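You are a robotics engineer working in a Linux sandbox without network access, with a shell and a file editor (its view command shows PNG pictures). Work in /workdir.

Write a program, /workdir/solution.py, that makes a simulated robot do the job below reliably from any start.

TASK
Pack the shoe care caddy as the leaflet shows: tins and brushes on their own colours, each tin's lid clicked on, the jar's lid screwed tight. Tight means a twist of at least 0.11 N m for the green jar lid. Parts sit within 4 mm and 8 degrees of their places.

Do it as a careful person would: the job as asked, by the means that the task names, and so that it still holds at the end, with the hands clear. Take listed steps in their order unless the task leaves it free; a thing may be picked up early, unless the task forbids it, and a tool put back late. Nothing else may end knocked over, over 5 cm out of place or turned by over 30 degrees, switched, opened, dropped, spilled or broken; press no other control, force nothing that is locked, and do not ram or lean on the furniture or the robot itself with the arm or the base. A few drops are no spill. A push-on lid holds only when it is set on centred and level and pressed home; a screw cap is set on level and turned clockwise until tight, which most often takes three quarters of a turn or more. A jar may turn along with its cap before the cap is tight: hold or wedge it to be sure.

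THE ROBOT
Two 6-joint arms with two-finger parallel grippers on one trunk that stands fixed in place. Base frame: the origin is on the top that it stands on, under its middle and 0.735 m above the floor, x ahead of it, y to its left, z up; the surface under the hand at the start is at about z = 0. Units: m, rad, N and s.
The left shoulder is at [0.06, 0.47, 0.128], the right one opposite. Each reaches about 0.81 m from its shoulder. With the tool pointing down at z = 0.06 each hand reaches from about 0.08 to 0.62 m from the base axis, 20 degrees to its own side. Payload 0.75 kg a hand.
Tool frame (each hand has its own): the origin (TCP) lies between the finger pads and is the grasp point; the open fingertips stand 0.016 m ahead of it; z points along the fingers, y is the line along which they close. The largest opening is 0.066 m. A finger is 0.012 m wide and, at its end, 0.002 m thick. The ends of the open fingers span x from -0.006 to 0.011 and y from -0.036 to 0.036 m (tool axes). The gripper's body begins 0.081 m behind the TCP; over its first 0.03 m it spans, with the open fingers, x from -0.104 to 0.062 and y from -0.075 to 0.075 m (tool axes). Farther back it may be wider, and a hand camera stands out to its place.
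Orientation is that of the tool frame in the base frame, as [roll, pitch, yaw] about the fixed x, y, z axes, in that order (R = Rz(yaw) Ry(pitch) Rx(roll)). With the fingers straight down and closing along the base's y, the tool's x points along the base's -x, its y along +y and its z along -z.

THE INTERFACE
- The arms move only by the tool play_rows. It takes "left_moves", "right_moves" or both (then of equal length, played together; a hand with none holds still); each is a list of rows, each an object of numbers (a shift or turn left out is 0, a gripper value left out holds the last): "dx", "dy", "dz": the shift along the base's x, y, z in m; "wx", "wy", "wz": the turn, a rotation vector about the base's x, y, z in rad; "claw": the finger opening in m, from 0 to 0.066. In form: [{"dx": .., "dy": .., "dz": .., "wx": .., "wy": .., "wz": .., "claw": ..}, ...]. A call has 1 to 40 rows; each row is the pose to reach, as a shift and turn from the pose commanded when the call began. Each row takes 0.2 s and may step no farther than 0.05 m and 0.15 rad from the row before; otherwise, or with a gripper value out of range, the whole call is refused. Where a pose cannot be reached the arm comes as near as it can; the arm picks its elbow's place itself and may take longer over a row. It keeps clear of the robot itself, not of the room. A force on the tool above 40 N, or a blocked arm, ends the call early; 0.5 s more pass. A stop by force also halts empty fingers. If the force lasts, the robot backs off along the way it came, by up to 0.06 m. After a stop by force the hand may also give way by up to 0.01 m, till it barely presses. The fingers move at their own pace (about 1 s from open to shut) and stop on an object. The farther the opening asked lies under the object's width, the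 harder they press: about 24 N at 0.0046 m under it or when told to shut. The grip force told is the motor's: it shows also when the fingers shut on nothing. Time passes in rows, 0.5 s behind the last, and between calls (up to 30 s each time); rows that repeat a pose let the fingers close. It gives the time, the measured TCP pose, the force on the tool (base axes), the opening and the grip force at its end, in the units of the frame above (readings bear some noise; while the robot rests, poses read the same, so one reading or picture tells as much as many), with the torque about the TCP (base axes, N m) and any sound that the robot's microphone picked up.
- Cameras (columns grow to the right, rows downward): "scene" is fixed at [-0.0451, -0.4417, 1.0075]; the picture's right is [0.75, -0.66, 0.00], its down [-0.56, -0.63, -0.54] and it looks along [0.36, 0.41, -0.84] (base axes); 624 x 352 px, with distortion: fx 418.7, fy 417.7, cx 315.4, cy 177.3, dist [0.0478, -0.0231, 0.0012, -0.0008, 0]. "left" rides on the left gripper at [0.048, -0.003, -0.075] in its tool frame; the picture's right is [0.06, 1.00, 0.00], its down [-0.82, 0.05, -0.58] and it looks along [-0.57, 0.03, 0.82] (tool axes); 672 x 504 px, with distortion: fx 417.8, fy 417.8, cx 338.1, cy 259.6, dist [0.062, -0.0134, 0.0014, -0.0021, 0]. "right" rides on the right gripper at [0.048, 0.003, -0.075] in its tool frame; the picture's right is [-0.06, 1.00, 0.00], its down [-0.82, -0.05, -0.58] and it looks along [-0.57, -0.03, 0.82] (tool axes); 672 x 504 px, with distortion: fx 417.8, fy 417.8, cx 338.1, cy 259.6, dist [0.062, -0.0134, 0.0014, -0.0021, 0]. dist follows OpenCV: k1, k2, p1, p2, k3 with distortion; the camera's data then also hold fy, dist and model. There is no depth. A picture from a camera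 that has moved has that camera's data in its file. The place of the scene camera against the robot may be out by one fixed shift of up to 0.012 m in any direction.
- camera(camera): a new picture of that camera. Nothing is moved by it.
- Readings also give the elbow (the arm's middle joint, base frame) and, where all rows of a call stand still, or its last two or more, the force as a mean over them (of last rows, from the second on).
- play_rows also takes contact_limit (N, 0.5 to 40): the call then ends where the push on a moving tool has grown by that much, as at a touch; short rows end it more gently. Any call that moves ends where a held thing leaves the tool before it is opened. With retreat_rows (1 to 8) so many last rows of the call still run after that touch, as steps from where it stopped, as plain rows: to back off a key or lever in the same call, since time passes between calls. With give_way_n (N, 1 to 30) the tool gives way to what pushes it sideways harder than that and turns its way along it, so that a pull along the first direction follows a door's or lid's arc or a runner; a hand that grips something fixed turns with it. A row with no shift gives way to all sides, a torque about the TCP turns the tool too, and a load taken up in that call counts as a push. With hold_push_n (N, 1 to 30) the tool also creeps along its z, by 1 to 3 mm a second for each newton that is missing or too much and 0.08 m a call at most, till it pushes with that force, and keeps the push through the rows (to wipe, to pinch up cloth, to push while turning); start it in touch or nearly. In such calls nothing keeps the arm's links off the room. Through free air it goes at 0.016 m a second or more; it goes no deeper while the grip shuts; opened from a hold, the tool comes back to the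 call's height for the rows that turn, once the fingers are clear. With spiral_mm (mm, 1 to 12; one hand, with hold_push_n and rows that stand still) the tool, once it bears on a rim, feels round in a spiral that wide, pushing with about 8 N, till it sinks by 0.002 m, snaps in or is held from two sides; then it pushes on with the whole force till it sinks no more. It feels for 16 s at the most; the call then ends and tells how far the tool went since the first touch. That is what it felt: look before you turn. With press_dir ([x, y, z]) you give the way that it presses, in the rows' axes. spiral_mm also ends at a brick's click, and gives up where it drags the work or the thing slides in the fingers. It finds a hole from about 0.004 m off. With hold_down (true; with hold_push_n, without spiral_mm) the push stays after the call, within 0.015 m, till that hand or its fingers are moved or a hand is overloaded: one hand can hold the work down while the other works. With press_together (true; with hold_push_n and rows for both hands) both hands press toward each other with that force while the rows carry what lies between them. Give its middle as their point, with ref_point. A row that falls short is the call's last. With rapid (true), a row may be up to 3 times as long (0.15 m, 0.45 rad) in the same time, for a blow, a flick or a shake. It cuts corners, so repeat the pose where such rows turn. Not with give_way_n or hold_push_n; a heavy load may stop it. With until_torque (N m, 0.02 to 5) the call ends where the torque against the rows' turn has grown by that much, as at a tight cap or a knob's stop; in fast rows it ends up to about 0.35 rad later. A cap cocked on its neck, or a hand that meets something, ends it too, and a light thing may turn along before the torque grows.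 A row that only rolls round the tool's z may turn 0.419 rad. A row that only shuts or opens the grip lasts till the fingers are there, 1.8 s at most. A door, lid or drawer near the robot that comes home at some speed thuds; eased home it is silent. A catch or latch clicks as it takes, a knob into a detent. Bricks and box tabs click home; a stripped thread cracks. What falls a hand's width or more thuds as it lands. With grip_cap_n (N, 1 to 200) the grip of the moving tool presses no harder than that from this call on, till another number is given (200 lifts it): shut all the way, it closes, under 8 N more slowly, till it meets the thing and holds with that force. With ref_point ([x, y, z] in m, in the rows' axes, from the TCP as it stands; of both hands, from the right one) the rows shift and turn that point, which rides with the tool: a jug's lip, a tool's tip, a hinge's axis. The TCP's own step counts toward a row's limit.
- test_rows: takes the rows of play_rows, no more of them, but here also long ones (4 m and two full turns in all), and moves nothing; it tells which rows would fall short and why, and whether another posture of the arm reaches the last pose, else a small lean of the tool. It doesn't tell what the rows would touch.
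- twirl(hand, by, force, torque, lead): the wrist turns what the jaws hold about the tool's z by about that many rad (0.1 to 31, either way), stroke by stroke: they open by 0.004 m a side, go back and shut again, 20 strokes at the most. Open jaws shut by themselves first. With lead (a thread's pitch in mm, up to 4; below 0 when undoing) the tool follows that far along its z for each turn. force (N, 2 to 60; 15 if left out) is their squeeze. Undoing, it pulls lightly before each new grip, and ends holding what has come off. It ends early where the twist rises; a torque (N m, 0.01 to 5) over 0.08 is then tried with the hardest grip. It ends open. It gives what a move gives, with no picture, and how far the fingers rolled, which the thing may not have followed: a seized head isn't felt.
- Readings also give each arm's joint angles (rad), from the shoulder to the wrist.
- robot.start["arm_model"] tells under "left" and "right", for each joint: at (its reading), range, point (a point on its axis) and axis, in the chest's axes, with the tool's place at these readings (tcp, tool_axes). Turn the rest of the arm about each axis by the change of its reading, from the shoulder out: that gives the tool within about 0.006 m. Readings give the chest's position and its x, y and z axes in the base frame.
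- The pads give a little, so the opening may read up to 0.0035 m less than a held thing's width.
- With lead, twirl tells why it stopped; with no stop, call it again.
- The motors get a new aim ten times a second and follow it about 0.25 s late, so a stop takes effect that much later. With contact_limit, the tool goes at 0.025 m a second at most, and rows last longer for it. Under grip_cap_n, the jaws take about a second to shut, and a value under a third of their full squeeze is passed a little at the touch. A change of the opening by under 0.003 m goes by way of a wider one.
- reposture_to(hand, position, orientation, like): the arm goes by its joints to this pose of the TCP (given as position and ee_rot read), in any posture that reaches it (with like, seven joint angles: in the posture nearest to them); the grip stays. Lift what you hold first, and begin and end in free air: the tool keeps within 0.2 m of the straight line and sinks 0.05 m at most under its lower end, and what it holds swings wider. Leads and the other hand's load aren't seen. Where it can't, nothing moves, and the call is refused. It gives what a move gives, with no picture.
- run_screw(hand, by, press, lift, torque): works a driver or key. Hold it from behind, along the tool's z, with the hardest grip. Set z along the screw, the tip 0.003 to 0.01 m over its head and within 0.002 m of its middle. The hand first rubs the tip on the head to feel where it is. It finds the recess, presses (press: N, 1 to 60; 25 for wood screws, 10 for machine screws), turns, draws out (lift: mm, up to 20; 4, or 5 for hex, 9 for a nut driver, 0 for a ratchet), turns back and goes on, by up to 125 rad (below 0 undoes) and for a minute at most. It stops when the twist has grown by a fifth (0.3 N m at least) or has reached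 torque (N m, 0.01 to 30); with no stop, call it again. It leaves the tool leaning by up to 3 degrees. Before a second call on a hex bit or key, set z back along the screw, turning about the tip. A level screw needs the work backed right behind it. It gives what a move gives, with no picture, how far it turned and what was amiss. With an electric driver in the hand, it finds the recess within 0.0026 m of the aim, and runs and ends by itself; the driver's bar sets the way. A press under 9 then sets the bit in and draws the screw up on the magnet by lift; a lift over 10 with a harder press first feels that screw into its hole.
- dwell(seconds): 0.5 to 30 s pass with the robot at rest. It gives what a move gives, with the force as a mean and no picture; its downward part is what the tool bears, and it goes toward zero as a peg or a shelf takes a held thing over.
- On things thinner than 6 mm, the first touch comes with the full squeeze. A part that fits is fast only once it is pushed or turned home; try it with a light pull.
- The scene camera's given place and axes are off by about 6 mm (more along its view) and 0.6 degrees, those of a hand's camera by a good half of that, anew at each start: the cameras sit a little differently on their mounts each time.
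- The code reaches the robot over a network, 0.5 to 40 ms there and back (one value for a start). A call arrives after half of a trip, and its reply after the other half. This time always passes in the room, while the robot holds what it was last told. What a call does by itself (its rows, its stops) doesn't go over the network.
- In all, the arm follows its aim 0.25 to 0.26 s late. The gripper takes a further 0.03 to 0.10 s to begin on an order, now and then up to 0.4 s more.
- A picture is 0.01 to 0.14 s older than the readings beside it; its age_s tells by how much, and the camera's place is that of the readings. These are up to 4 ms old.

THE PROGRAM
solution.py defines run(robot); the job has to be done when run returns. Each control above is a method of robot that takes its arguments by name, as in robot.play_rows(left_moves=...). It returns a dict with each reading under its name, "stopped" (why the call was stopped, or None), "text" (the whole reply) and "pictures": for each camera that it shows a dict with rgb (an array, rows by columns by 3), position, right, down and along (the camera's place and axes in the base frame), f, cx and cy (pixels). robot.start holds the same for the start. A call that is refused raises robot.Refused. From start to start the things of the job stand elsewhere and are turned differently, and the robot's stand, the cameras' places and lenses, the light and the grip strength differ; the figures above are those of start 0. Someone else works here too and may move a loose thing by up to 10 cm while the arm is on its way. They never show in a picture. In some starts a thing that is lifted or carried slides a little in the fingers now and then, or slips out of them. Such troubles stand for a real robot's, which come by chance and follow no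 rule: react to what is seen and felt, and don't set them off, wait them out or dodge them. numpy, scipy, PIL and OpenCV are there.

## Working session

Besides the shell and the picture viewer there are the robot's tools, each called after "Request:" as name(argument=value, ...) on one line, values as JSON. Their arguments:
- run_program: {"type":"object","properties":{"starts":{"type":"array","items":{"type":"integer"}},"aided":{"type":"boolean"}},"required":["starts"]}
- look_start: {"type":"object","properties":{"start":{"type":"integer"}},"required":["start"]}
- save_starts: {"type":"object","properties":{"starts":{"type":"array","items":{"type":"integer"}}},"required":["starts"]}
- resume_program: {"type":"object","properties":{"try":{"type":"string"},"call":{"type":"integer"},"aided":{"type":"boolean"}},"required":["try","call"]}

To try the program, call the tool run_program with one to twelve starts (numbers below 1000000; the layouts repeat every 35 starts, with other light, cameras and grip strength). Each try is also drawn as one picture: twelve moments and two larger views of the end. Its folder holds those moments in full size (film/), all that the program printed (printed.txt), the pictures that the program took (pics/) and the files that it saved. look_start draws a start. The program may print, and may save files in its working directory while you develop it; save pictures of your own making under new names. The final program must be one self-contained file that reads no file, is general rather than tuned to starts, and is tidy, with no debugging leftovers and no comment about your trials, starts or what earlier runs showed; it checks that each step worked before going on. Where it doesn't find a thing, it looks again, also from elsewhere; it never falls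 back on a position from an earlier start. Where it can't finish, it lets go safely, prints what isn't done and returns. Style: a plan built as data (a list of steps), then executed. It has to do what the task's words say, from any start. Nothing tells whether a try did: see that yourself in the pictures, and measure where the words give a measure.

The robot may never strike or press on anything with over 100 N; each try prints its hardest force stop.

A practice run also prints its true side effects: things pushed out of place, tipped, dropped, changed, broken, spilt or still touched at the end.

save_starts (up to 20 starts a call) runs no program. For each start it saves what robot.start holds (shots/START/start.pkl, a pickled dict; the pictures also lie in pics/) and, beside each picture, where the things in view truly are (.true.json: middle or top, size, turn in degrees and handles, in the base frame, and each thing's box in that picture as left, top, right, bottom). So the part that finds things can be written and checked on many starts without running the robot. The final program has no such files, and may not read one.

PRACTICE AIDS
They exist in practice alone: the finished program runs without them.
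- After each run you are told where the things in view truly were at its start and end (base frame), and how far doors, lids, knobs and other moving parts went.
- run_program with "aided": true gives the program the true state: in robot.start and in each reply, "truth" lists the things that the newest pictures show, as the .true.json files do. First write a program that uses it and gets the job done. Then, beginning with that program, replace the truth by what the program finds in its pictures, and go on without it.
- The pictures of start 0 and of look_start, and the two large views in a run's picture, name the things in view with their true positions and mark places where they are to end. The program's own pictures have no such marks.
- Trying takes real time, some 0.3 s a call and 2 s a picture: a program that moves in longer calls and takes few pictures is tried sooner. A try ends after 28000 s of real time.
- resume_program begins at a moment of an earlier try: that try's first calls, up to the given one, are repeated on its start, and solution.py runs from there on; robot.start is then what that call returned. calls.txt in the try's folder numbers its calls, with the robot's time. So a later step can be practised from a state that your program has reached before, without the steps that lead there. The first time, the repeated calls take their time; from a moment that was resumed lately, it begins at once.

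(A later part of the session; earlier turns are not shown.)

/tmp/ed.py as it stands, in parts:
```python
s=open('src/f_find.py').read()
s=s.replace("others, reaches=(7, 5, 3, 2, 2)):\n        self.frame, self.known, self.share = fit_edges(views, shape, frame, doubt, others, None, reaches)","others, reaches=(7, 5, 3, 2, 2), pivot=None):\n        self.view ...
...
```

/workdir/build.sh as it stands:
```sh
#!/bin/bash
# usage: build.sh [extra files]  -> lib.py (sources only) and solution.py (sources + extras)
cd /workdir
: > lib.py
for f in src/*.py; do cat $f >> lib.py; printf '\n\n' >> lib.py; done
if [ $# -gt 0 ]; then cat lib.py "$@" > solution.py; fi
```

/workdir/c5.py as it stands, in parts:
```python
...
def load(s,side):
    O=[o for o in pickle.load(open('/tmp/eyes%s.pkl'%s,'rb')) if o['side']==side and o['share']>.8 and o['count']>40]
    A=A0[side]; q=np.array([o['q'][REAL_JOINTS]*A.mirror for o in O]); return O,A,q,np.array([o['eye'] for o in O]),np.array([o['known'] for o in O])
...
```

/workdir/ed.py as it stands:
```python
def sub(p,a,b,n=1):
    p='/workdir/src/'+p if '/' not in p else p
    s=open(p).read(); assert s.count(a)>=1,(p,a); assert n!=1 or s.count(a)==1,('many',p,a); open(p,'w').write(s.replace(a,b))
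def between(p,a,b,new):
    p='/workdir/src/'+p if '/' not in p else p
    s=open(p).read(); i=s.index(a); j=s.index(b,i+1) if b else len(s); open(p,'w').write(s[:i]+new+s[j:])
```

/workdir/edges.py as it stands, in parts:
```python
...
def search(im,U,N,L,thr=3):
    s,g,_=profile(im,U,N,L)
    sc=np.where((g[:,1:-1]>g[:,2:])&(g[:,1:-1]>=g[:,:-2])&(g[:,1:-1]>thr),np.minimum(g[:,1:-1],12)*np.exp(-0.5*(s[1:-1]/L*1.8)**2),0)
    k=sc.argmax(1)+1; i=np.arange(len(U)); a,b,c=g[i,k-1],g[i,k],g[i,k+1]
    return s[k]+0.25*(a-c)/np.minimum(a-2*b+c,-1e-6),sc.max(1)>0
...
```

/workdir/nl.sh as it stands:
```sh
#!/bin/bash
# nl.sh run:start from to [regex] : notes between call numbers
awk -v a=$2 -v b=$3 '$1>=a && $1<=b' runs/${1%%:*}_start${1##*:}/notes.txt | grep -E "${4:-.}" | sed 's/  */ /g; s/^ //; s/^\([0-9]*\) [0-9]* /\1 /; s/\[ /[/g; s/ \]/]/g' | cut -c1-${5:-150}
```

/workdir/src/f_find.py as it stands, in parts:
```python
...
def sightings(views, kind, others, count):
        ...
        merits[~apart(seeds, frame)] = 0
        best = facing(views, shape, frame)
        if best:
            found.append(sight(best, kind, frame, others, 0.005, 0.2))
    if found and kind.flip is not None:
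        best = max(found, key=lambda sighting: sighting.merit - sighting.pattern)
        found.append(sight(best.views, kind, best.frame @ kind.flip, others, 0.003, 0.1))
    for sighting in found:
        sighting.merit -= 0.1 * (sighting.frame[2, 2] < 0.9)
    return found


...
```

```bash
cd /workdir && cat > e1.py <<'E'
from ed import *
sub('f_find.py',"sighting.merit -= 0.1 * (sighting.frame[2, 2] < 0.9)","sighting.merit -= 0.1 * (sighting.frame[2, 2] < 0.9) + 0.1 * (sighting.frame[2, 2] < -0.5 and not shape.pattern)")
E
python3 e1.py && ./build.sh dev0.py && python3 - <<'E'
import pickle
o=sum((pickle.load(open('/tmp/f13_new_%s.pkl'%k,'rb')) for k in(0,8)),[]); true={}; wrong={}
for s,n,e,tl,m,c in o:
    if e<8 and tl<25: true[s,n,c]=max(true.get((s,n,c),-9),m)
    elif tl>25 and e<40: wrong[s,n,c]=max(wrong.get((s,n,c),-9),m)
print(sorted((round(float(true.get(k,0)-m),2),k[0],k[1]) for k,m in wrong.items() if m>.6)[:14])
E
./nl.sh 030:102 162 345 "LEG|TROUBLE|lower|down|closed|STEP" 140 | head -70
```

```text
[(0.13, 5, 'yellow lid'), (0.15, 1, 'jar'), (0.16, 3, 'yellow lid'), (0.24, 2, 'jar'), (0.26, 5, 'eraser'), (0.26, 5, 'jar'), (0.27, 8, 'jar'), (0.27, 27, 'eraser'), (0.28, 0, 'jar'), (0.28, 3, 'jar'), (0.28, 21, 'jar'), (0.29, 3, 'eraser'), (0.29, 6, 'eraser'), (0.29, 29, 'eraser')]
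162 STEP place first dauber
162 LEG first dauber right 1.30 from [-159.9 -181.9 0.1] z [0. 0. -100.] to [-135. 20. 8.]
168 closed 23.80 25.00 33.00
173 lower 6.00 miss [-1.8 0.5 -4.2 3.8 7.1 0.] arm [1.8 -0.5 -1.7]
175 lower -1.50 miss [-1.4 -0. -0.7 -6.3 3. 0.] arm [1.3 0.1 0.]
178 LEG first dauber left 0.20 from [-134.3 19.2 8.] z [-0. -0.1 -100.] to home
186 closed 23.50 25.00 32.20
193 lower 38.00 miss [0.1 -1.8 -31.5 -15.7 -17. 0.] arm [0.8 1.2 -7.]
196 lower 27.00 miss [0.6 -0.5 -26.7 6. -0.5 0.] arm [-0.5 1.2 -0.]
199 down [0.7 -0.7 -6. 13.6 -4.9 0.]
202 down [-0.3 -0.2 0.6 6. -10.3 0.]
206 STEP place second dauber
206 LEG second dauber right 1.30 from [148.9 -267.1 7.9] z [-0.1 -0.1 -100.] to [-135. 20. 8.]
214 closed 23.80 25.00 33.20
221 lower 6.00 miss [0.7 0.8 -7.7 -2.5 -1.5 0.] arm [-0.5 -0.8 1.8]
224 lower -1.50 miss [-1.5 -1.9 -0.3 5.4 7.7 0.] arm [0.9 3.4 0.]
228 LEG second dauber left 0.20 from [-133.4 21.8 8.] z [-0.2 0. -100.] to home
234 closed 23.50 25.00 32.80
239 lower 38.00 miss [-2. 0.8 -42. 9.5 5.3 0.] arm [2. -0.8 3.9]
241 lower 27.00 miss [2.9 1.4 -32.3 11.4 -15. 0.] arm [-0.8 -1.1 0.]
243 lower 27.00 miss [2.5 0.4 -32.8 9. -16.3 0.] arm [-0. -0.4 0.]
245 lower 27.00 miss [2.6 0.5 -32.8 18.2 -10.4 0.] arm [-0.4 0.6 0.]
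247 lower 27.00 miss [2.3 0.6 -32.6 13. -14.4 0.] arm [-0.1 -0.4 0.]
249 lower 27.00 miss [2. 0.3 -32.3 14.7 -10.2 0.] arm [-0. 0.3 0.]
251 lower 27.00 miss [2.6 0.8 -32.1 20. -15.4 0.] arm [-0.3 0.6 0.]
253 lower 27.00 miss [2.5 0.7 -32.2 12.8 -17.2 0.] arm [0.3 0. 0.]
255 lower 27.00 miss [2.1 0.1 -31.8 16. -15.7 0.] arm [0.3 0.6 0.]
257 lower 27.00 miss [2.7 0.9 -32. 16.8 -23.3 0.] arm [1.1 0.5 0.]
259 lower 27.00 miss [3.5 1.3 -32. 16.6 -20.6 0.] arm [-0.3 -0.2 0.]
261 lower 38.00 miss [1.2 -0.6 -34.6 -5.5 1.5 0.] arm [-1.2 0.7 -3.3]
263 lower 27.00 miss [2.9 1.3 -31.6 17.3 -16.1 0.] arm [-0.2 -0.1 0.]
265 lower 27.00 miss [2.3 1. -31.9 11.8 -2.9 0.] arm [-1.2 -0.4 0.]
265 TROUBLE second dauber does not go in
271 lower 6.00 miss [-1.5 -1. -7.1 1.2 3. 0.] arm [1.4 0.8 1.1]
273 lower -1.50 miss [1.8 -0.2 0.1 -4.2 -3.2 0.] arm [-1.8 0.3 0.]
276 STEP place second dauber
276 LEG second dauber left 0.20 from [-136.8 20.6 7.9] z [-0. 0.3 -100.] to home
283 closed 23.80 25.00 33.00
290 lower 38.00 miss [-1.7 -0.6 -39. -0.4 0.7 0.] arm [1.9 0.4 0.7]
292 lower 27.00 miss [0.6 1.7 -34.4 8.6 8.8 0.] arm [-0.4 -2.1 0.]
294 lower 27.00 miss [0.8 0.9 -34.5 13.5 8.5 0.] arm [-0.6 -1. 0.]
296 lower 27.00 miss [0.5 0.8 -34.5 15.1 8.8 0.] arm [-0.4 -0.9 0.]
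298 lower 27.00 miss [0.3 0.3 -34.6 13.6 10.1 0.] arm [-0.1 -0.4 0.]
300 lower 27.00 miss [0.4 -0.5 -34.6 8.9 4.5 0.] arm [-0. -0.1 0.]
302 lower 27.00 miss [-0.6 -0.5 -34.9 14.4 12.4 0.] arm [0.7 0.5 0.]
304 lower 27.00 miss [-5.8 -9.1 -32.8 -97.3 84.3 0.] arm [-0.8 -0.9 0.]
306 lower 38.00 miss [-0.2 -1.7 -39.2 12.9 -14.9 0.] arm [1.2 2.2 0.]
308 lower 27.00 miss [-5.9 -5.2 -34.1 -34.1 61. 0.] arm [0.1 1.1 0.]
310 lower 38.00 miss [-2.7 -2.2 -39. -9.6 27. 0.] arm [0.4 0.8 0.8]
312 lower 27.00 miss [2.9 2.2 -32.3 19.3 0.4 0.] arm [-1.3 -0.7 0.]
314 lower 27.00 miss [-0.1 -1.2 -32.8 -3.6 11.7 0.] arm [-0.7 0.1 0.]
316 lower 27.00 miss [-8. -6. -32.5 -64. 96.1 0.] arm [0.3 -0.6 0.]
316 TROUBLE second dauber does not go in
322 lower 6.00 miss [-1.1 -1.3 -6.2 1.6 2.9 0.] arm [1.2 1.4 0.3]
324 lower -1.50 miss [1.3 0.8 -0.7 -3.5 -15.1 0.] arm [-0.1 -1.6 0.]
327 STEP place second dauber
327 LEG second dauber left 0.20 from [-136.4 19.5 8.] z [-0. -0.1 -100.] to home
334 closed 23.50 25.00 33.00
339 lower 38.00 miss [-1.1 -0.1 -38.3 3.8 1.9 0.] arm [1.2 -0.2 0.]
341 lower 27.00 miss [1.9 1.5 -32.4 2.1 -4. 0.] arm [-1.3 -1.9 0.]
343 lower 27.00 miss [8.1 -9.1 -37.3 -101.4 -124.9 0.] arm [1.8 -0.3 0.]
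345 lower 38.00 miss [-1.7 -0.5 -38.6 8.7 27.4 0.] arm [-0.1 0.6 2.7]
```

```bash
cd /workdir && ./nl.sh 030:102 228 265 "." 170 | head -44; ./nl.sh 030:102 345 420 "LEG|TROUBLE|lower|down|closed|STEP" 140 | head -12
```

```text
228 refit p28 second dauber cad 0.97 sh 0.71 od 2.64 move [0.2 -0. -0.3 5.6 9.5 5.2] 
228 refit p29 second dauber cad 0.66 sh 0.71 od 2.64 move [0.2 -0. -0.3 5.6 9.5 5.2] 
228 LEG second dauber left 0.20 from [-133.4 21.8 8.] z [-0.2 0. -100.] to home
231 refit p30 second dauber cad 0.99 sh 0.70 od 2.67 move [-0.3 -0.1 -0. -0.1 -3.2 45.4] 
233 at grip [0.9 0.7 -0.3 -1.5 -2.3 -1.9]
234 closed 23.50 25.00 32.80
237 held p31 second dauber cad 0.91 sh 0.74 od 2.37 move [0.6 -0.3 0.4 -4.6 -1.5 0.8] 
239 held p32 second dauber cad 0.92 sh 0.75 od 2.40 move [-0. -0. 0.1 0.1 0.3 0.7] 
239 lower 38.00 miss [-2. 0.8 -42. 9.5 5.3 0.] arm [2. -0.8 3.9]
241 held p33 second dauber cad 0.95 sh 0.75 od 2.40 move [-2.1 -0.3 -0.1 -2.8 21.3 1.2] 
241 lower 27.00 miss [2.9 1.4 -32.3 11.4 -15. 0.] arm [-0.8 -1.1 0.]
243 held p34 second dauber cad 0.93 sh 0.80 od 2.32 move [-2.5 -0.1 0.7 -0.2 23.3 0.4] 
243 lower 27.00 miss [2.5 0.4 -32.8 9. -16.3 0.] arm [-0. -0.4 0.]
245 held p35 second dauber cad 0.93 sh 0.82 od 2.21 move [-2.2 -1.2 0.1 -11.6 21. -0.] 
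245 lower 27.00 miss [2.6 0.5 -32.8 18.2 -10.4 0.] arm [-0.4 0.6 0.]
247 held p36 second dauber cad 0.93 sh 0.82 od 2.14 move [-2.2 -0.3 -0. -3.1 22.5 -0.2] 
247 lower 27.00 miss [2.3 0.6 -32.6 13. -14.4 0.] arm [-0.1 -0.4 0.]
249 held p37 second dauber cad 0.90 sh 0.83 od 2.22 move [-2. -0.6 0.1 -6. 19.5 -1.7] 
249 lower 27.00 miss [2. 0.3 -32.3 14.7 -10.2 0.] arm [-0. 0.3 0.]
251 held p38 second dauber cad 0.95 sh 0.83 od 2.21 move [-2.4 -1.3 -0.1 -13.8 24.4 -0.5] 
251 lower 27.00 miss [2.6 0.8 -32.1 20. -15.4 0.] arm [-0.3 0.6 0.]
253 held p39 second dauber cad 0.94 sh 0.87 od 2.10 move [-2.8 -0.7 0.3 -7.4 27.6 -1.] 
253 lower 27.00 miss [2.5 0.7 -32.2 12.8 -17.2 0.] arm [0.3 0. 0.]
255 held p40 second dauber cad 0.93 sh 0.85 od 2.02 move [-2.4 -0.7 -0.2 -8.2 25.3 -1.2] 
255 lower 27.00 miss [2.1 0.1 -31.8 16. -15.7 0.] arm [0.3 0.6 0.]
257 held p41 second dauber cad 0.95 sh 0.88 od 1.97 move [-3.7 -1.4 0.4 -13.4 36.4 -1.9] 
257 lower 27.00 miss [2.7 0.9 -32. 16.8 -23.3 0.] arm [1.1 0.5 0.]
259 held p42 second dauber cad 0.97 sh 0.89 od 1.76 move [-3.2 -1.1 0.2 -11.2 31.6 -2.6] 
259 lower 27.00 miss [3.5 1.3 -32. 16.6 -20.6 0.] arm [-0.3 -0.2 0.]
261 held p43 second dauber cad 0.97 sh 0.89 od 1.65 move [0. -0. -0.1 -0.8 0.7 -0.3] 
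261 lower 38.00 miss [1.2 -0.6 -34.6 -5.5 1.5 0.] arm [-1.2 0.7 -3.3]
263 held p44 second dauber cad 0.94 sh 0.88 od 1.76 move [-2.7 -1.2 -0.1 -12.4 28.5 -2.2] 
263 lower 27.00 miss [2.9 1.3 -31.6 17.3 -16.1 0.] arm [-0.2 -0.1 0.]
265 held p45 second dauber cad 0.98 sh 0.86 od 1.62 move [-1.1 -0.6 -0.3 -6.8 13.3 -1.2] 
265 lower 27.00 miss [2.3 1. -31.9 11.8 -2.9 0.] arm [-1.2 -0.4 0.]
265 TROUBLE second dauber does not go in
345 lower 38.00 miss [-1.7 -0.5 -38.6 8.7 27.4 0.] arm [-0.1 0.6 2.7]
347 lower 27.00 miss [-2.9 2.9 -32.4 21.9 58.9 0.] arm [-1.3 -2.4 0.]
349 lower 38.00 miss [-2.8 -0.2 -38.1 5.6 35.6 0.] arm [-0.4 0.7 0.]
351 lower 27.00 miss [1.1 0.1 -29.2 4. 1.3 0.] arm [-0.9 0. 0.]
353 down [0.6 -0.7 -9.4 9.5 17.8 0.]
355 down [-0.4 -0.3 0.3 15.3 22.2 0.]
358 STEP place horn
358 LEG horn right 1.60 from [94.8 -340.3 13.4] z [3. 71.1 -70.3] to home
367 closed 5.80 6.00 33.30
374 lower 38.00 miss [-1. 0.2 -39. -2.6 -3.2 -16.2] arm [0.9 -0.3 1.]
377 lower 27.00 miss [-2.8 -1.5 -33.3 1. 4.4 1.1] arm [3. 3. 0.]
380 lower 27.00 miss [-0.7 0.2 -32.8 -7.4 9.1 -3.4] arm [0.8 0. 0.]
```

```bash
cd /workdir && cat > ins.py <<'E'
import re,sys,glob,collections
st=collections.defaultdict(list)
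for f in sorted(glob.glob('runs/%s_start*/notes.txt'%sys.argv[1])):
    cur=None
    for l in open(f):
        w=l.split()
        if len(w)<3: continue
        if w[2] in('LEG','STEP','TROUBLE'):
            if cur and cur[1]: st[cur[0]].append(str(cur[1])+('!' if w[2]=='TROUBLE' else ''))
            cur=None
            if w[2]=='LEG' and l.strip().endswith('home'): n=re.search(r'LEG (.*?) (left|right)',l).group(1); cur=[re.sub('first |second |red |blue |yellow |black |beige ','',n),0,None]
        elif w[2]=='lower' and cur:
            h=float(w[3])
            if cur[2] is None: cur[2]=h
            if h<cur[2]-1: cur[1]+=1
for k,v in st.items(): print(k,' '.join(sorted(v,key=lambda x:int(x.rstrip('!')))))
E
python3 ins.py 030; ./nl.sh 030:110 60 125 "LEG|TROUBLE|lower|held|down" 150 | head -40
```

```text
dauber 1 1 1 1 1 1 1 1 1 1 1 1 1 1 1 2 2 2 2 2 3 4 4 5 11! 12! 15!
horn 1 1 1 1 2 2 2 2 3 3 3 3
eraser 1 2 2 2 2 3 3 4 4 4 5 7
stick 1 1 1 1 1 1 1 2 2 2 2 2
brush 1 1 1 1 1 1 1 2 2 2 2 2 2 2 2 2 2 2 3 3 3 3 4 4 5!
tin 1 1 1 1 1 1 1 1 1 1 1 1 1 1 1 1 1 1 1 1 1 2 2 2 2 2 2 2 2 2 2 2 3 3 3 3
lid 1 1 1 1 1 1 1 1 1 1 1 1 1 1 1 1 1 1 1 1 1 1 1 1 1 1 1 1 1 1 1 1 1 2 2 3
jar 1 1 2 2 2 3 3 4 4 8 15
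jar lid 1 1 1 1 1 1 1 1 1 2 2
62 held p2 first dauber cad 0.65 sh 0.30 od 1.97 move [9.1 4.6 -0.4 -22.1 -23.2 -36.6] 
64 held p3 first dauber cad 0.84 sh 0.28 od 2.08 move [-0.3 -0.6 -0.7 -13.1 6.1 -0.8] 
64 lower 38.00 miss [-13.1 7.8 -40.2 16.3 10.5 0.] arm [13.4 -7.2 2.9]
66 held p4 first dauber cad 0.76 sh 0.34 od 1.98 move [0.7 1. 0.7 13.2 -12. 3.1] 
66 lower 38.00 miss [-0.7 -0.2 -37. -7. 16.1 0.] arm [-0. -0.8 -1.7]
68 held p5 first dauber cad 0.69 sh 0.28 od 2.08 move [-2.3 -2. -0.8 -30.9 30.7 3.9] 
68 lower 27.00 miss [-0.2 0.4 -31.6 25.3 -18.8 0.] arm [2.4 1.6 0.]
70 held p6 first dauber cad 0.78 sh 0.35 od 1.99 move [-1.8 -2.3 0.1 -27.7 22.4 -5.] 
70 lower 27.00 miss [0.7 2.6 -32.2 23.1 -18.1 0.] arm [1.1 -0.3 0.]
72 held p7 first dauber cad 0.79 sh 0.36 od 2.00 move [-0.7 -1.5 0.4 -14.6 6.5 -7.3] 
72 lower 27.00 miss [-0.1 0.5 -33.9 6.4 -1.9 0.] arm [0.7 1. 0.]
74 held p8 first dauber cad 0.77 sh 0.35 od 2.02 move [0.2 -0.3 -0.3 -5.1 -0.2 -1.9] 
74 lower 27.00 miss [-0.6 -0.5 -33.6 -3.3 9.1 0.] arm [0.4 0.8 0.]
76 held p9 first dauber cad 0.79 sh 0.32 od 2.00 move [0.1 -0.4 -0.1 -6.3 0.6 -2.5] 
76 lower 27.00 miss [-1.3 1.1 -34.3 -4. 9.6 0.] arm [1.2 -0.7 0.]
78 held p10 first dauber cad 0.80 sh 0.36 od 1.98 move [0.1 0.1 0.1 1.1 -0.6 1.] 
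78 lower 27.00 miss [-0. 0.6 -34.8 -9.9 7.7 0.] arm [-0. -0.6 0.]
80 held p11 first dauber cad 0.77 sh 0.34 od 1.98 move [0.3 0.2 0. -0.7 -2.6 -0.5] 
80 lower 27.00 miss [-0.1 0.5 -34.3 -6.2 5.7 0.] arm [-0.3 -0.7 0.]
82 held p12 first dauber cad 0.84 sh 0.32 od 2.02 move [0.2 0.5 -0.4 2.2 1.1 0.] 
82 lower 27.00 miss [0. 0.4 -33.1 -9.5 4.5 0.] arm [-0.2 -0.8 0.]
84 held p13 first dauber cad 0.81 sh 0.36 od 2.00 move [-0.5 -0.7 0.1 -8.6 5.4 -1.1] 
84 lower 27.00 miss [-0.4 1. -34.1 0.6 1.3 0.] arm [0.9 -0.3 0.]
86 held p14 first dauber cad 0.62 sh 0.34 od 2.00 move [-2.3 -3.2 -1.5 -47.1 34.2 3.1] 
86 lower 27.00 miss [3.4 2.5 -32.6 40.4 -30.7 0.] arm [-1.1 0.7 0.]
88 held p15 first dauber cad 0.84 sh 0.34 od 2.04 move [-0.7 -0.3 -0.6 -6.4 10.2 2.5] 
88 lower 38.00 miss [2.3 0.6 -41.4 3.5 -11.4 0.] arm [-1.6 -0.2 4.]
90 held p16 first dauber cad 0.84 sh 0.42 od 2.03 move [-1.8 -1.7 -0. -18.9 20.9 3.5] 
90 lower 27.00 miss [0.7 1.5 -33. 10.5 -20.2 0.] arm [1. 0.1 0.]
92 held p17 first dauber cad 0.72 sh 0.32 od 1.99 move [-0.7 -1. 0.1 -9.6 7.9 0.3] 
92 lower 27.00 miss [0.4 1.8 -33.7 -4.3 -9.5 0.] arm [0.3 -0.8 0.]
94 held p18 first dauber cad 0.70 sh 0.42 od 1.93 move [-3. -2.2 -0.1 -26.3 34.2 7.7] 
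94 lower 27.00 miss [2.1 4. -34.3 15.7 -30.1 0.] arm [0.9 -1.7 0.]
96 held p19 first dauber cad 0.53 sh 0.41 od 1.92 move [-1.4 -1.5 -0.4 -19.4 18.2 0.2] 
96 lower 27.00 miss [0.6 1.9 -33.3 9.9 -17.4 0.] arm [0.8 -0.5 0.]
98 held p20 first dauber cad 0.34 sh 0.49 od 1.73 move [-7.8 -4.1 -0.4 -44.2 89.4 7.5] 
98 lower 27.00 miss [8. 4.8 -32.7 41. -86. 0.] arm [-0.2 -0.7 0.]
98 TROUBLE first dauber does not go in
100 held p21 first dauber cad 0.86 sh 0.82 od 2.13 move [-2.1 2. 0.2 24.3 22.8 2.] 
102 held p22 first dauber cad 0.00 sh 0.87 od 2.67 move [0. -0.1 0. -1.3 -5.5 -0.] 
```

```bash
cd /workdir && ./nl.sh 030:110 50 62 "." 170; python3 pv.py 030 110:3,4,9,12 102:32,34,52,55 cols=4 k=1 2>&1 | tail -3; cat pv.py
```

```text
52 found; cpu 32.71
52 block [93.8 -284.7 8.2] 
52 first dauber [-150.1 -321.5 14.2] 
52 second dauber [66. -412.9 8.] 
52 horn [94.5 -340.5 12.6] 
52 eraser [-120.2 -462.1 0.1] 
52 stick [155.9 -352.9 8.1] 
52 black brush [-124.7 -236.7 8.1] 
52 beige brush [-0.2 -322.1 8.2] 
52 jar [4. 348.6 8.2] 
52 jar lid [87.7 339.6 8.1] 
52 red tin [200.3 450. -0.1] 
52 red lid [-143.9 389.8 7.9] 
52 blue tin [-153.2 3.9 7.4] 
52 blue lid [-150.6 272.8 8.4] 
52 yellow tin [247.7 295.9 -0.1] 
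52 yellow lid [-30.8 489. 0.3] 
52 STEP place first dauber
52 LEG first dauber right 2.05 from [-150.1 -321.5 14.2] z [69.1 -25.8 -67.6] to home
54 refit p1 first dauber cad 0.62 sh 0.77 od 2.19 move [0. -1.5 -0.2 0.1 0.9 -5.4] 
57 at grip [0.5 1.1 0.8 -3.3 1.9 8.]
58 closed 11.50 13.00 33.60
62 held p2 first dauber cad 0.65 sh 0.30 od 1.97 move [9.1 4.6 -0.4 -22.1 -23.2 -36.6] 
import sys,cv2
from tools import sheet
run=sys.argv[1]; ims=[];lab=[]; o=dict(a.split('=') for a in sys.argv[2:] if '=' in a)
for a in sys.argv[2:]:
    if '=' in a: continue
    s,ns=a.split(':')
    for n in ns.split(','):
        im=cv2.imread('runs/%s_start%s/p%03d.jpg'%(run,s,int(n))); k=float(o.get('k',1)); ims.append(cv2.resize(im,None,fx=k,fy=k,interpolation=cv2.INTER_AREA)); lab.append(s+':'+n)
sheet(ims,'v/a.png',int(o.get('cols',2)),labels=lab)
```

View /workdir/v/a.png

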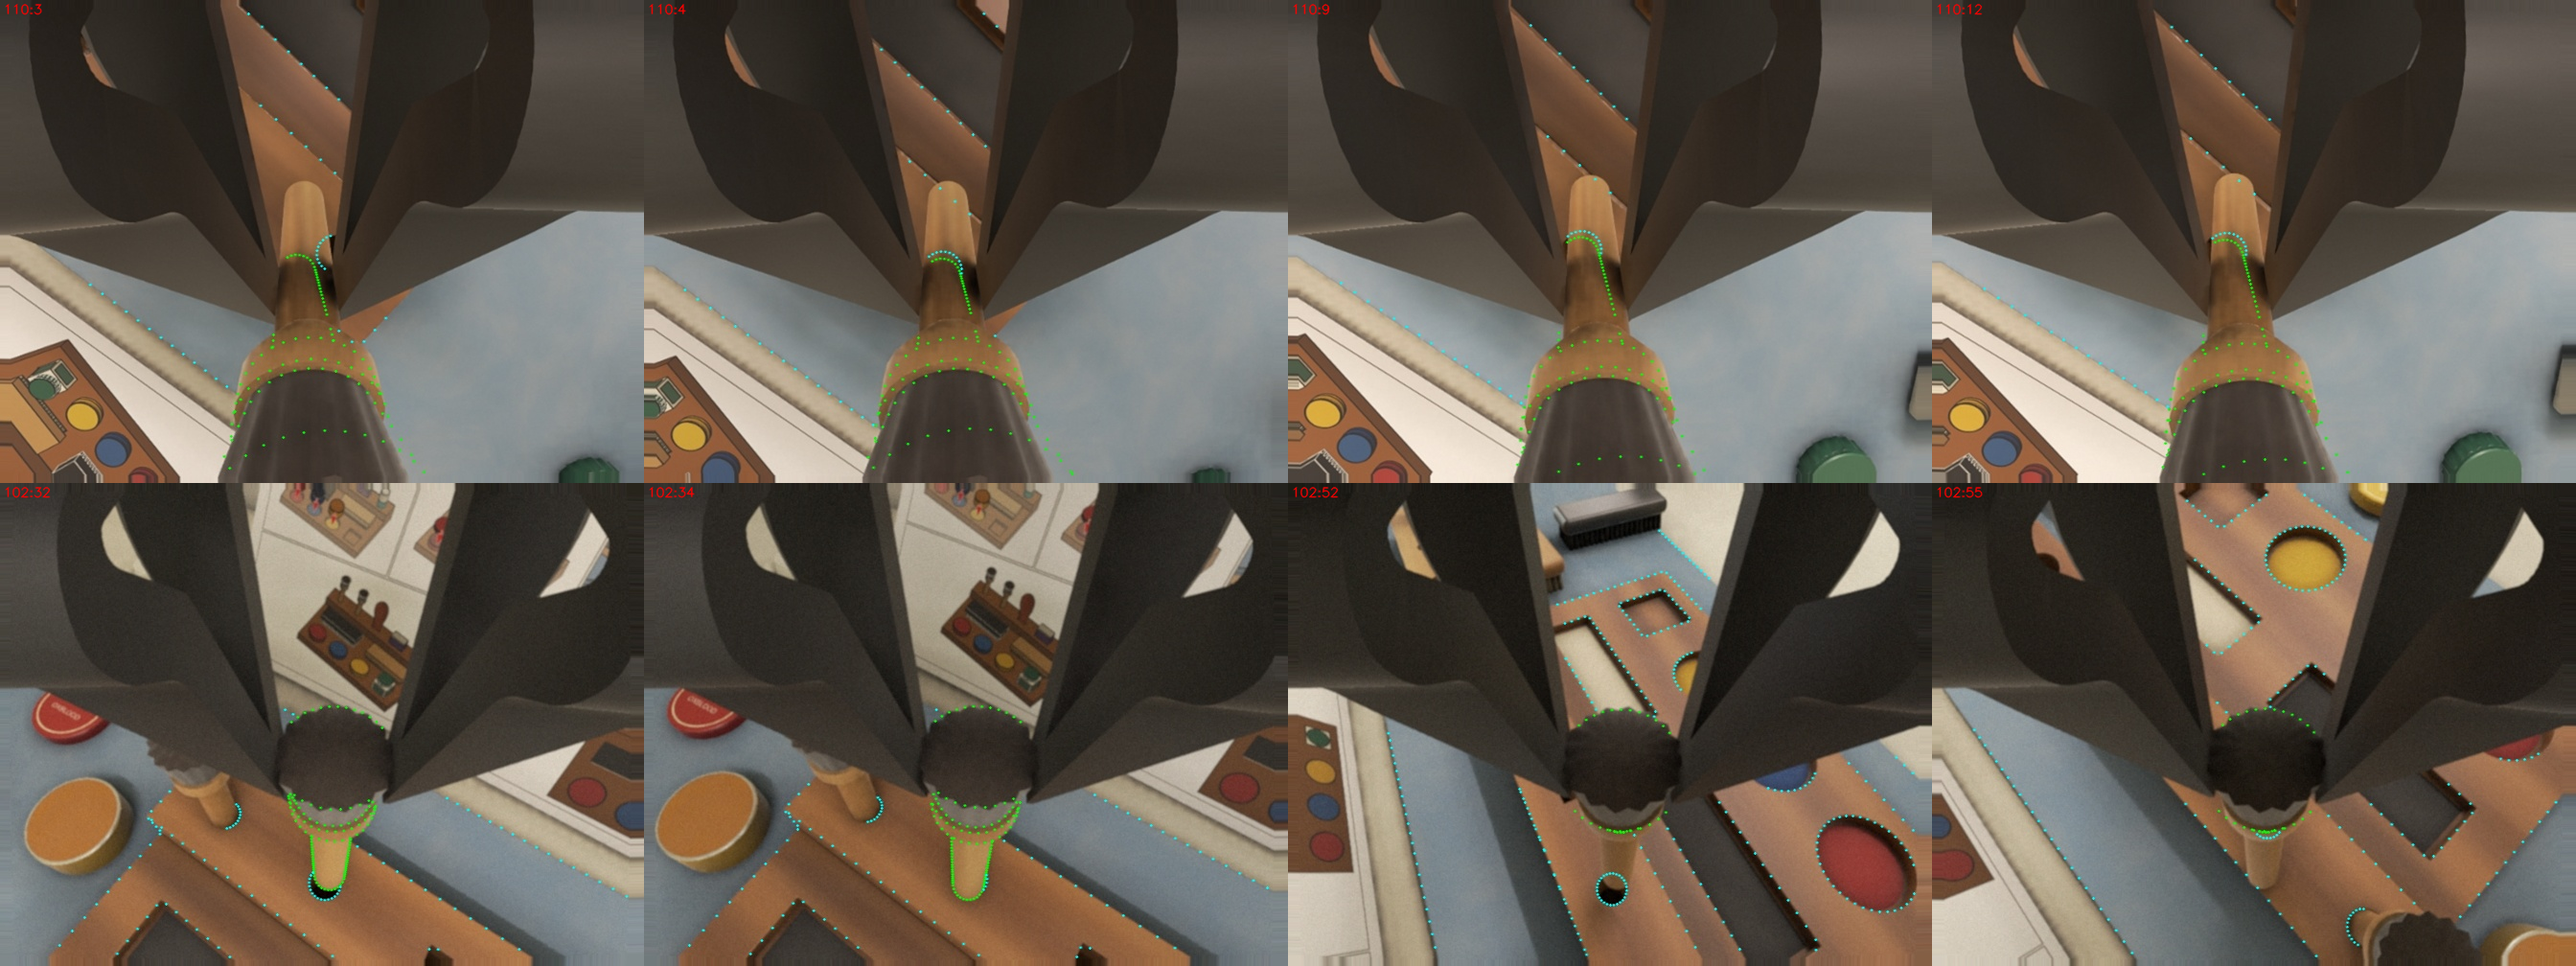

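```bash
cd /workdir && cat vw.py; cat rp.py | head -50; cat src/c0_shapes.py | sed -n 40,129p
```

```text
from lib import *
import pickle,sys,glob
from tools import sheet
np.set_printoptions(linewidth=200,suppress=True,precision=1)
def loadall(p):
    f=open(p,'rb'); out=[]
    while True:
        try: out.append(pickle.load(f))
        except (EOFError,pickle.UnpicklingError): return out
def views(key):
    return {d['n']:d for d in loadall('/workdir/runs/%s_start%s/views.pkl'%tuple(key.split(':')))}
def mk(d,colours=False):
    V=View.__new__(View); V.rgb=cv2.imdecode(np.frombuffer(d['png'],np.uint8),1); V.size=np.array(V.rgb.shape[1::-1]); V.focus,V.centre,V.eye=d['focus'],d['centre'],d['eye']
    V.free=np.unpackbits(d['free'])[:V.size.prod()].reshape(V.rgb.shape[:2]).astype(bool); V.d=d
    if colours:
        V.read_colours(d['gain'])
        for S in (TABLE,WALLS,LEAFLET,CADDY): V.expect(S,np.eye(4))
    return V
def zoom(V,shape,frame,out=420,draw=True,others=(),margin=14):
    px=V.project(carry(frame,shape.corners))[0]; lo,hi=px.min(0).clip(0,V.size),px.max(0).clip(0,V.size); c=(lo+hi)/2; k=out/((hi-lo).max()+2*margin)
    M=np.array([[-k,0,out/2+k*c[0]],[0,-k,out/2+k*c[1]]]); im=cv2.warpAffine(np.ascontiguousarray(V.rgb[...,::-1]),M,(out,out),flags=cv2.INTER_CUBIC)
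    im=(255*(im/255.)**.75).astype(np.uint8)
    if draw:
        for u in V.contour(shape,frame,others)[1]: cv2.circle(im,tuple(np.rint((M@np.r_[u,1])*8).astype(int).tolist()),8,(0,255,0),-1,cv2.LINE_AA,3)
    return im
if __name__=='__main__':
    D=views(sys.argv[1]); o=dict(a.split('=') for a in sys.argv[2:] if '=' in a); ns=[int(a) for a in sys.argv[2:] if '=' not in a]; by={t.name:t for t in parts_list()}
    sheet([zoom(mk(D[n]),by[D[n]['name']].shape,D[n]['frame'],int(o.get('out',420)),int(o.get('draw',1))) for n in ns],'v/a.png',int(o.get('cols',4)),labels=ns)
# replay of a run's pictures through the present code
from vw import *
import json,lib,time,re
lib.note=lambda *a:None
class Replay:
    class Refused(Exception): pass
    def __init__(s,key):
        s.run,s.st=key.split(':'); s.dir='/workdir/runs/%s_start%s/'%(s.run,s.st); s.start=pickle.load(open('/workdir/shots/%s/start.pkl'%s.st,'rb')); s.log=loadall(s.dir+'log.pkl'); s.i=0
        s.pics=sorted((f for f in glob.glob(s.dir+'pics/*.png') if '/000_' not in f),key=lambda f:int(f.split('/')[-1].split('_')[0])); s.pics=dict(zip([i for i,x in enumerate(s.log) if x[0]=='camera'],s.pics))
    def camera(s,camera):
        f=s.pics[s.i][:-4]; assert f.endswith(camera); p=dict(s.start['pictures'][camera]); p['rgb']=cv2.imread(f+'.png')[...,::-1].copy(); return {'pictures':{camera:p}}
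def replay(key,upto,cls=Packer,act=None):
    R=Replay(key); C=cls(R); by={A.side:A for A in C.arms}; out=[]
    for R.i,(name,kw,r) in enumerate(R.log[:upto]):
        if name=='camera':
            V=(act or (lambda C,A:C.look(A)))(C,by[kw['camera']]); V.call=R.i+1; out.append(V)
        else:
            for A in C.arms: A.reply=r
    return C,out
def regain(C,views):
    for A in C.arms:
        own=[V for V in views if V.arm is A]; A.gain=matched_gain(own[:12])
        for V in own:
            V.read_colours(A.gain)
            V.furnish(C.furniture(),True)
    def hides(self, points, eye, margin):
        near = points @ self.planes[:, :3].T + self.planes[:, 3] - margin
        far = self.planes[:, :3] @ eye + self.planes[:, 3] - margin
        cross = near / np.where(np.abs(near - far) < 1e-12, 1e-12, near - far)
        enter, leave = np.where(near > 0, cross, 0).max(1), np.where(far > 0, cross, 1).min(1)
        return (enter < leave) & ~((near > 0) & (far > 0)).any(1)

    def edges(self, spacing):
        rows, hull = [], self.hull
        for face, (ends, others) in enumerate(zip(hull.simplices, hull.neighbors)):
            for skip, other in enumerate(others):
                normals = hull.equations[[face, other], :3]
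                if other > face and normals[0] @ normals[1] < 0.9999:
                    rows += edge_rows(*hull.points[np.delete(ends, skip)], normals, spacing)
        return np.array(rows)

    def skin(self, spacing):
        """Points spread evenly over the faces, and their normals."""
        corners = self.hull.points[self.hull.simplices]
        areas = np.cumsum(size(np.cross(corners[:, 1] - corners[:, 0], corners[:, 2] - corners[:, 0]))) / 2
        order = np.arange(int(areas[-1] / spacing ** 2) + 1) + 0.5
        faces = np.searchsorted(areas, order / len(order) * areas[-1])
        out, across = np.sqrt(order * 0.7549 % 1), order * 0.5698 % 1
        shares = np.stack([1 - out, out * across, out * (1 - across)], 1)
        return np.einsum('nk,nkd->nd', shares, corners[faces]), self.hull.equations[faces, :3]


def mark(paint, outline, inward=-Z):
    """A patch of paint with this outline, on a face that has the body on its inward side."""
    return Part(paint, outline - 0.05 * inward, outline + 0.5 * inward, mark=True)


class Shape:
    """A union of parts, with the edges and the skin by which pictures are matched.

    If of its top and bottom one is patterned and the other plain, `pattern` gives the half sides of a patch on them (mm)
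    and which is the patterned one (1 for the top, -1 for the bottom).
    """

    def __init__(self, *parts, spacing=3 * MM, pattern=None):
        self.parts, self.spacing, self.pattern = parts, spacing, pattern
        self.solids = [part for part in parts if not part.mark]
        self.corners = np.vstack([part.corners for part in self.solids])
        self.low, self.high = self.corners.min(0), self.corners.max(0)
        self.middle, self.reach = (self.low + self.high) / 2, size(self.high - self.low) / 2
        edges, skin = [], []
        for part in parts:
            rows, (points, normals) = part.edges(spacing), part.skin(1.5 * spacing)
            edges.append(rows[self.height(rows[:, :3]) > -0.1 * MM])
            bare = np.min([other.height(points + 0.02 * MM * normals) for other in parts], 0) > 0
            skin.append(np.c_[points, normals, np.full(len(points), part.paint)][bare])
        self.edges, skin = np.vstack(edges), np.vstack(skin)
        self.skin, self.normals, self.paints = skin[:, :3], skin[:, 3:6], skin[:, 6].astype(int)

    def height(self, points):
        return np.min([part.height(points) for part in self.solids], 0)

    def hides(self, points, eye, margin=-0.15 * MM):
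        """Which points this shape hides from the eye; all are given in its own frame."""
        rays, hidden = unit(points - eye), np.zeros(len(points), bool)
        close = size(np.cross(rays, self.middle - eye)) < self.reach + margin
        for part in self.solids if close.any() else ():
            hidden[close] |= part.hides(points[close], eye, margin)
        return hidden

    def outline(self, eye):
        """The contours and creases that the eye sees, as edge rows that end with 1 for a contour."""
        rows = self.edges
        first, second = (((eye - rows[:, :3]) * rows[:, i:i + 3]).sum(1) > 0 for i in (6, 9))
        sharp = (rows[:, 6:9] * rows[:, 9:12]).sum(1) < 0.5
        rows = np.c_[rows, first != second][(first != second) | (first & sharp)]
        return rows[~self.hides(rows[:, :3], eye)]


def shell(paint, thickness, rings):
    """A thin body whose edges curl toward y. Each ring gives its height, its half width and its curl."""
    angles = np.radians([0, 25, 48, 70, 90, 110, 132, 155, 180, 205, 228, 250, 270, 290, 312, 335])
    grid = np.array([np.c_[half * np.cos(angles), thickness / 2 * (np.sin(angles) - 1) + curl * np.cos(angles) ** 2,
                           np.full(16, z)] for z, half, curl in rings])
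    shape = Shape(*(Part(paint, *grid[ring:ring + 2, np.r_[side:side + 3, -side - 2:1 - side]])
                    for ring in range(len(rings) - 1) for side in (0, 2, 4, 6)))
    grid, after = grid * MM, np.roll(grid, -1, 1) * MM
    faces = np.vstack([[[-Z] * 16], unit(np.cross(after[1:] - grid[:-1], grid[1:] - after[:-1])), [[Z] * 16]])
    rows = []
    for ring, side in np.ndindex(grid.shape[:2]):
        rows += edge_rows(grid[ring, side], after[ring, side], faces[ring:ring + 2, side], shape.spacing)
        if ring:
            rows += edge_rows(*grid[ring - 1:ring + 1, side], faces[ring, [side - 1, side]], shape.spacing)
    shape.edges = np.array(rows)
    return shape
```

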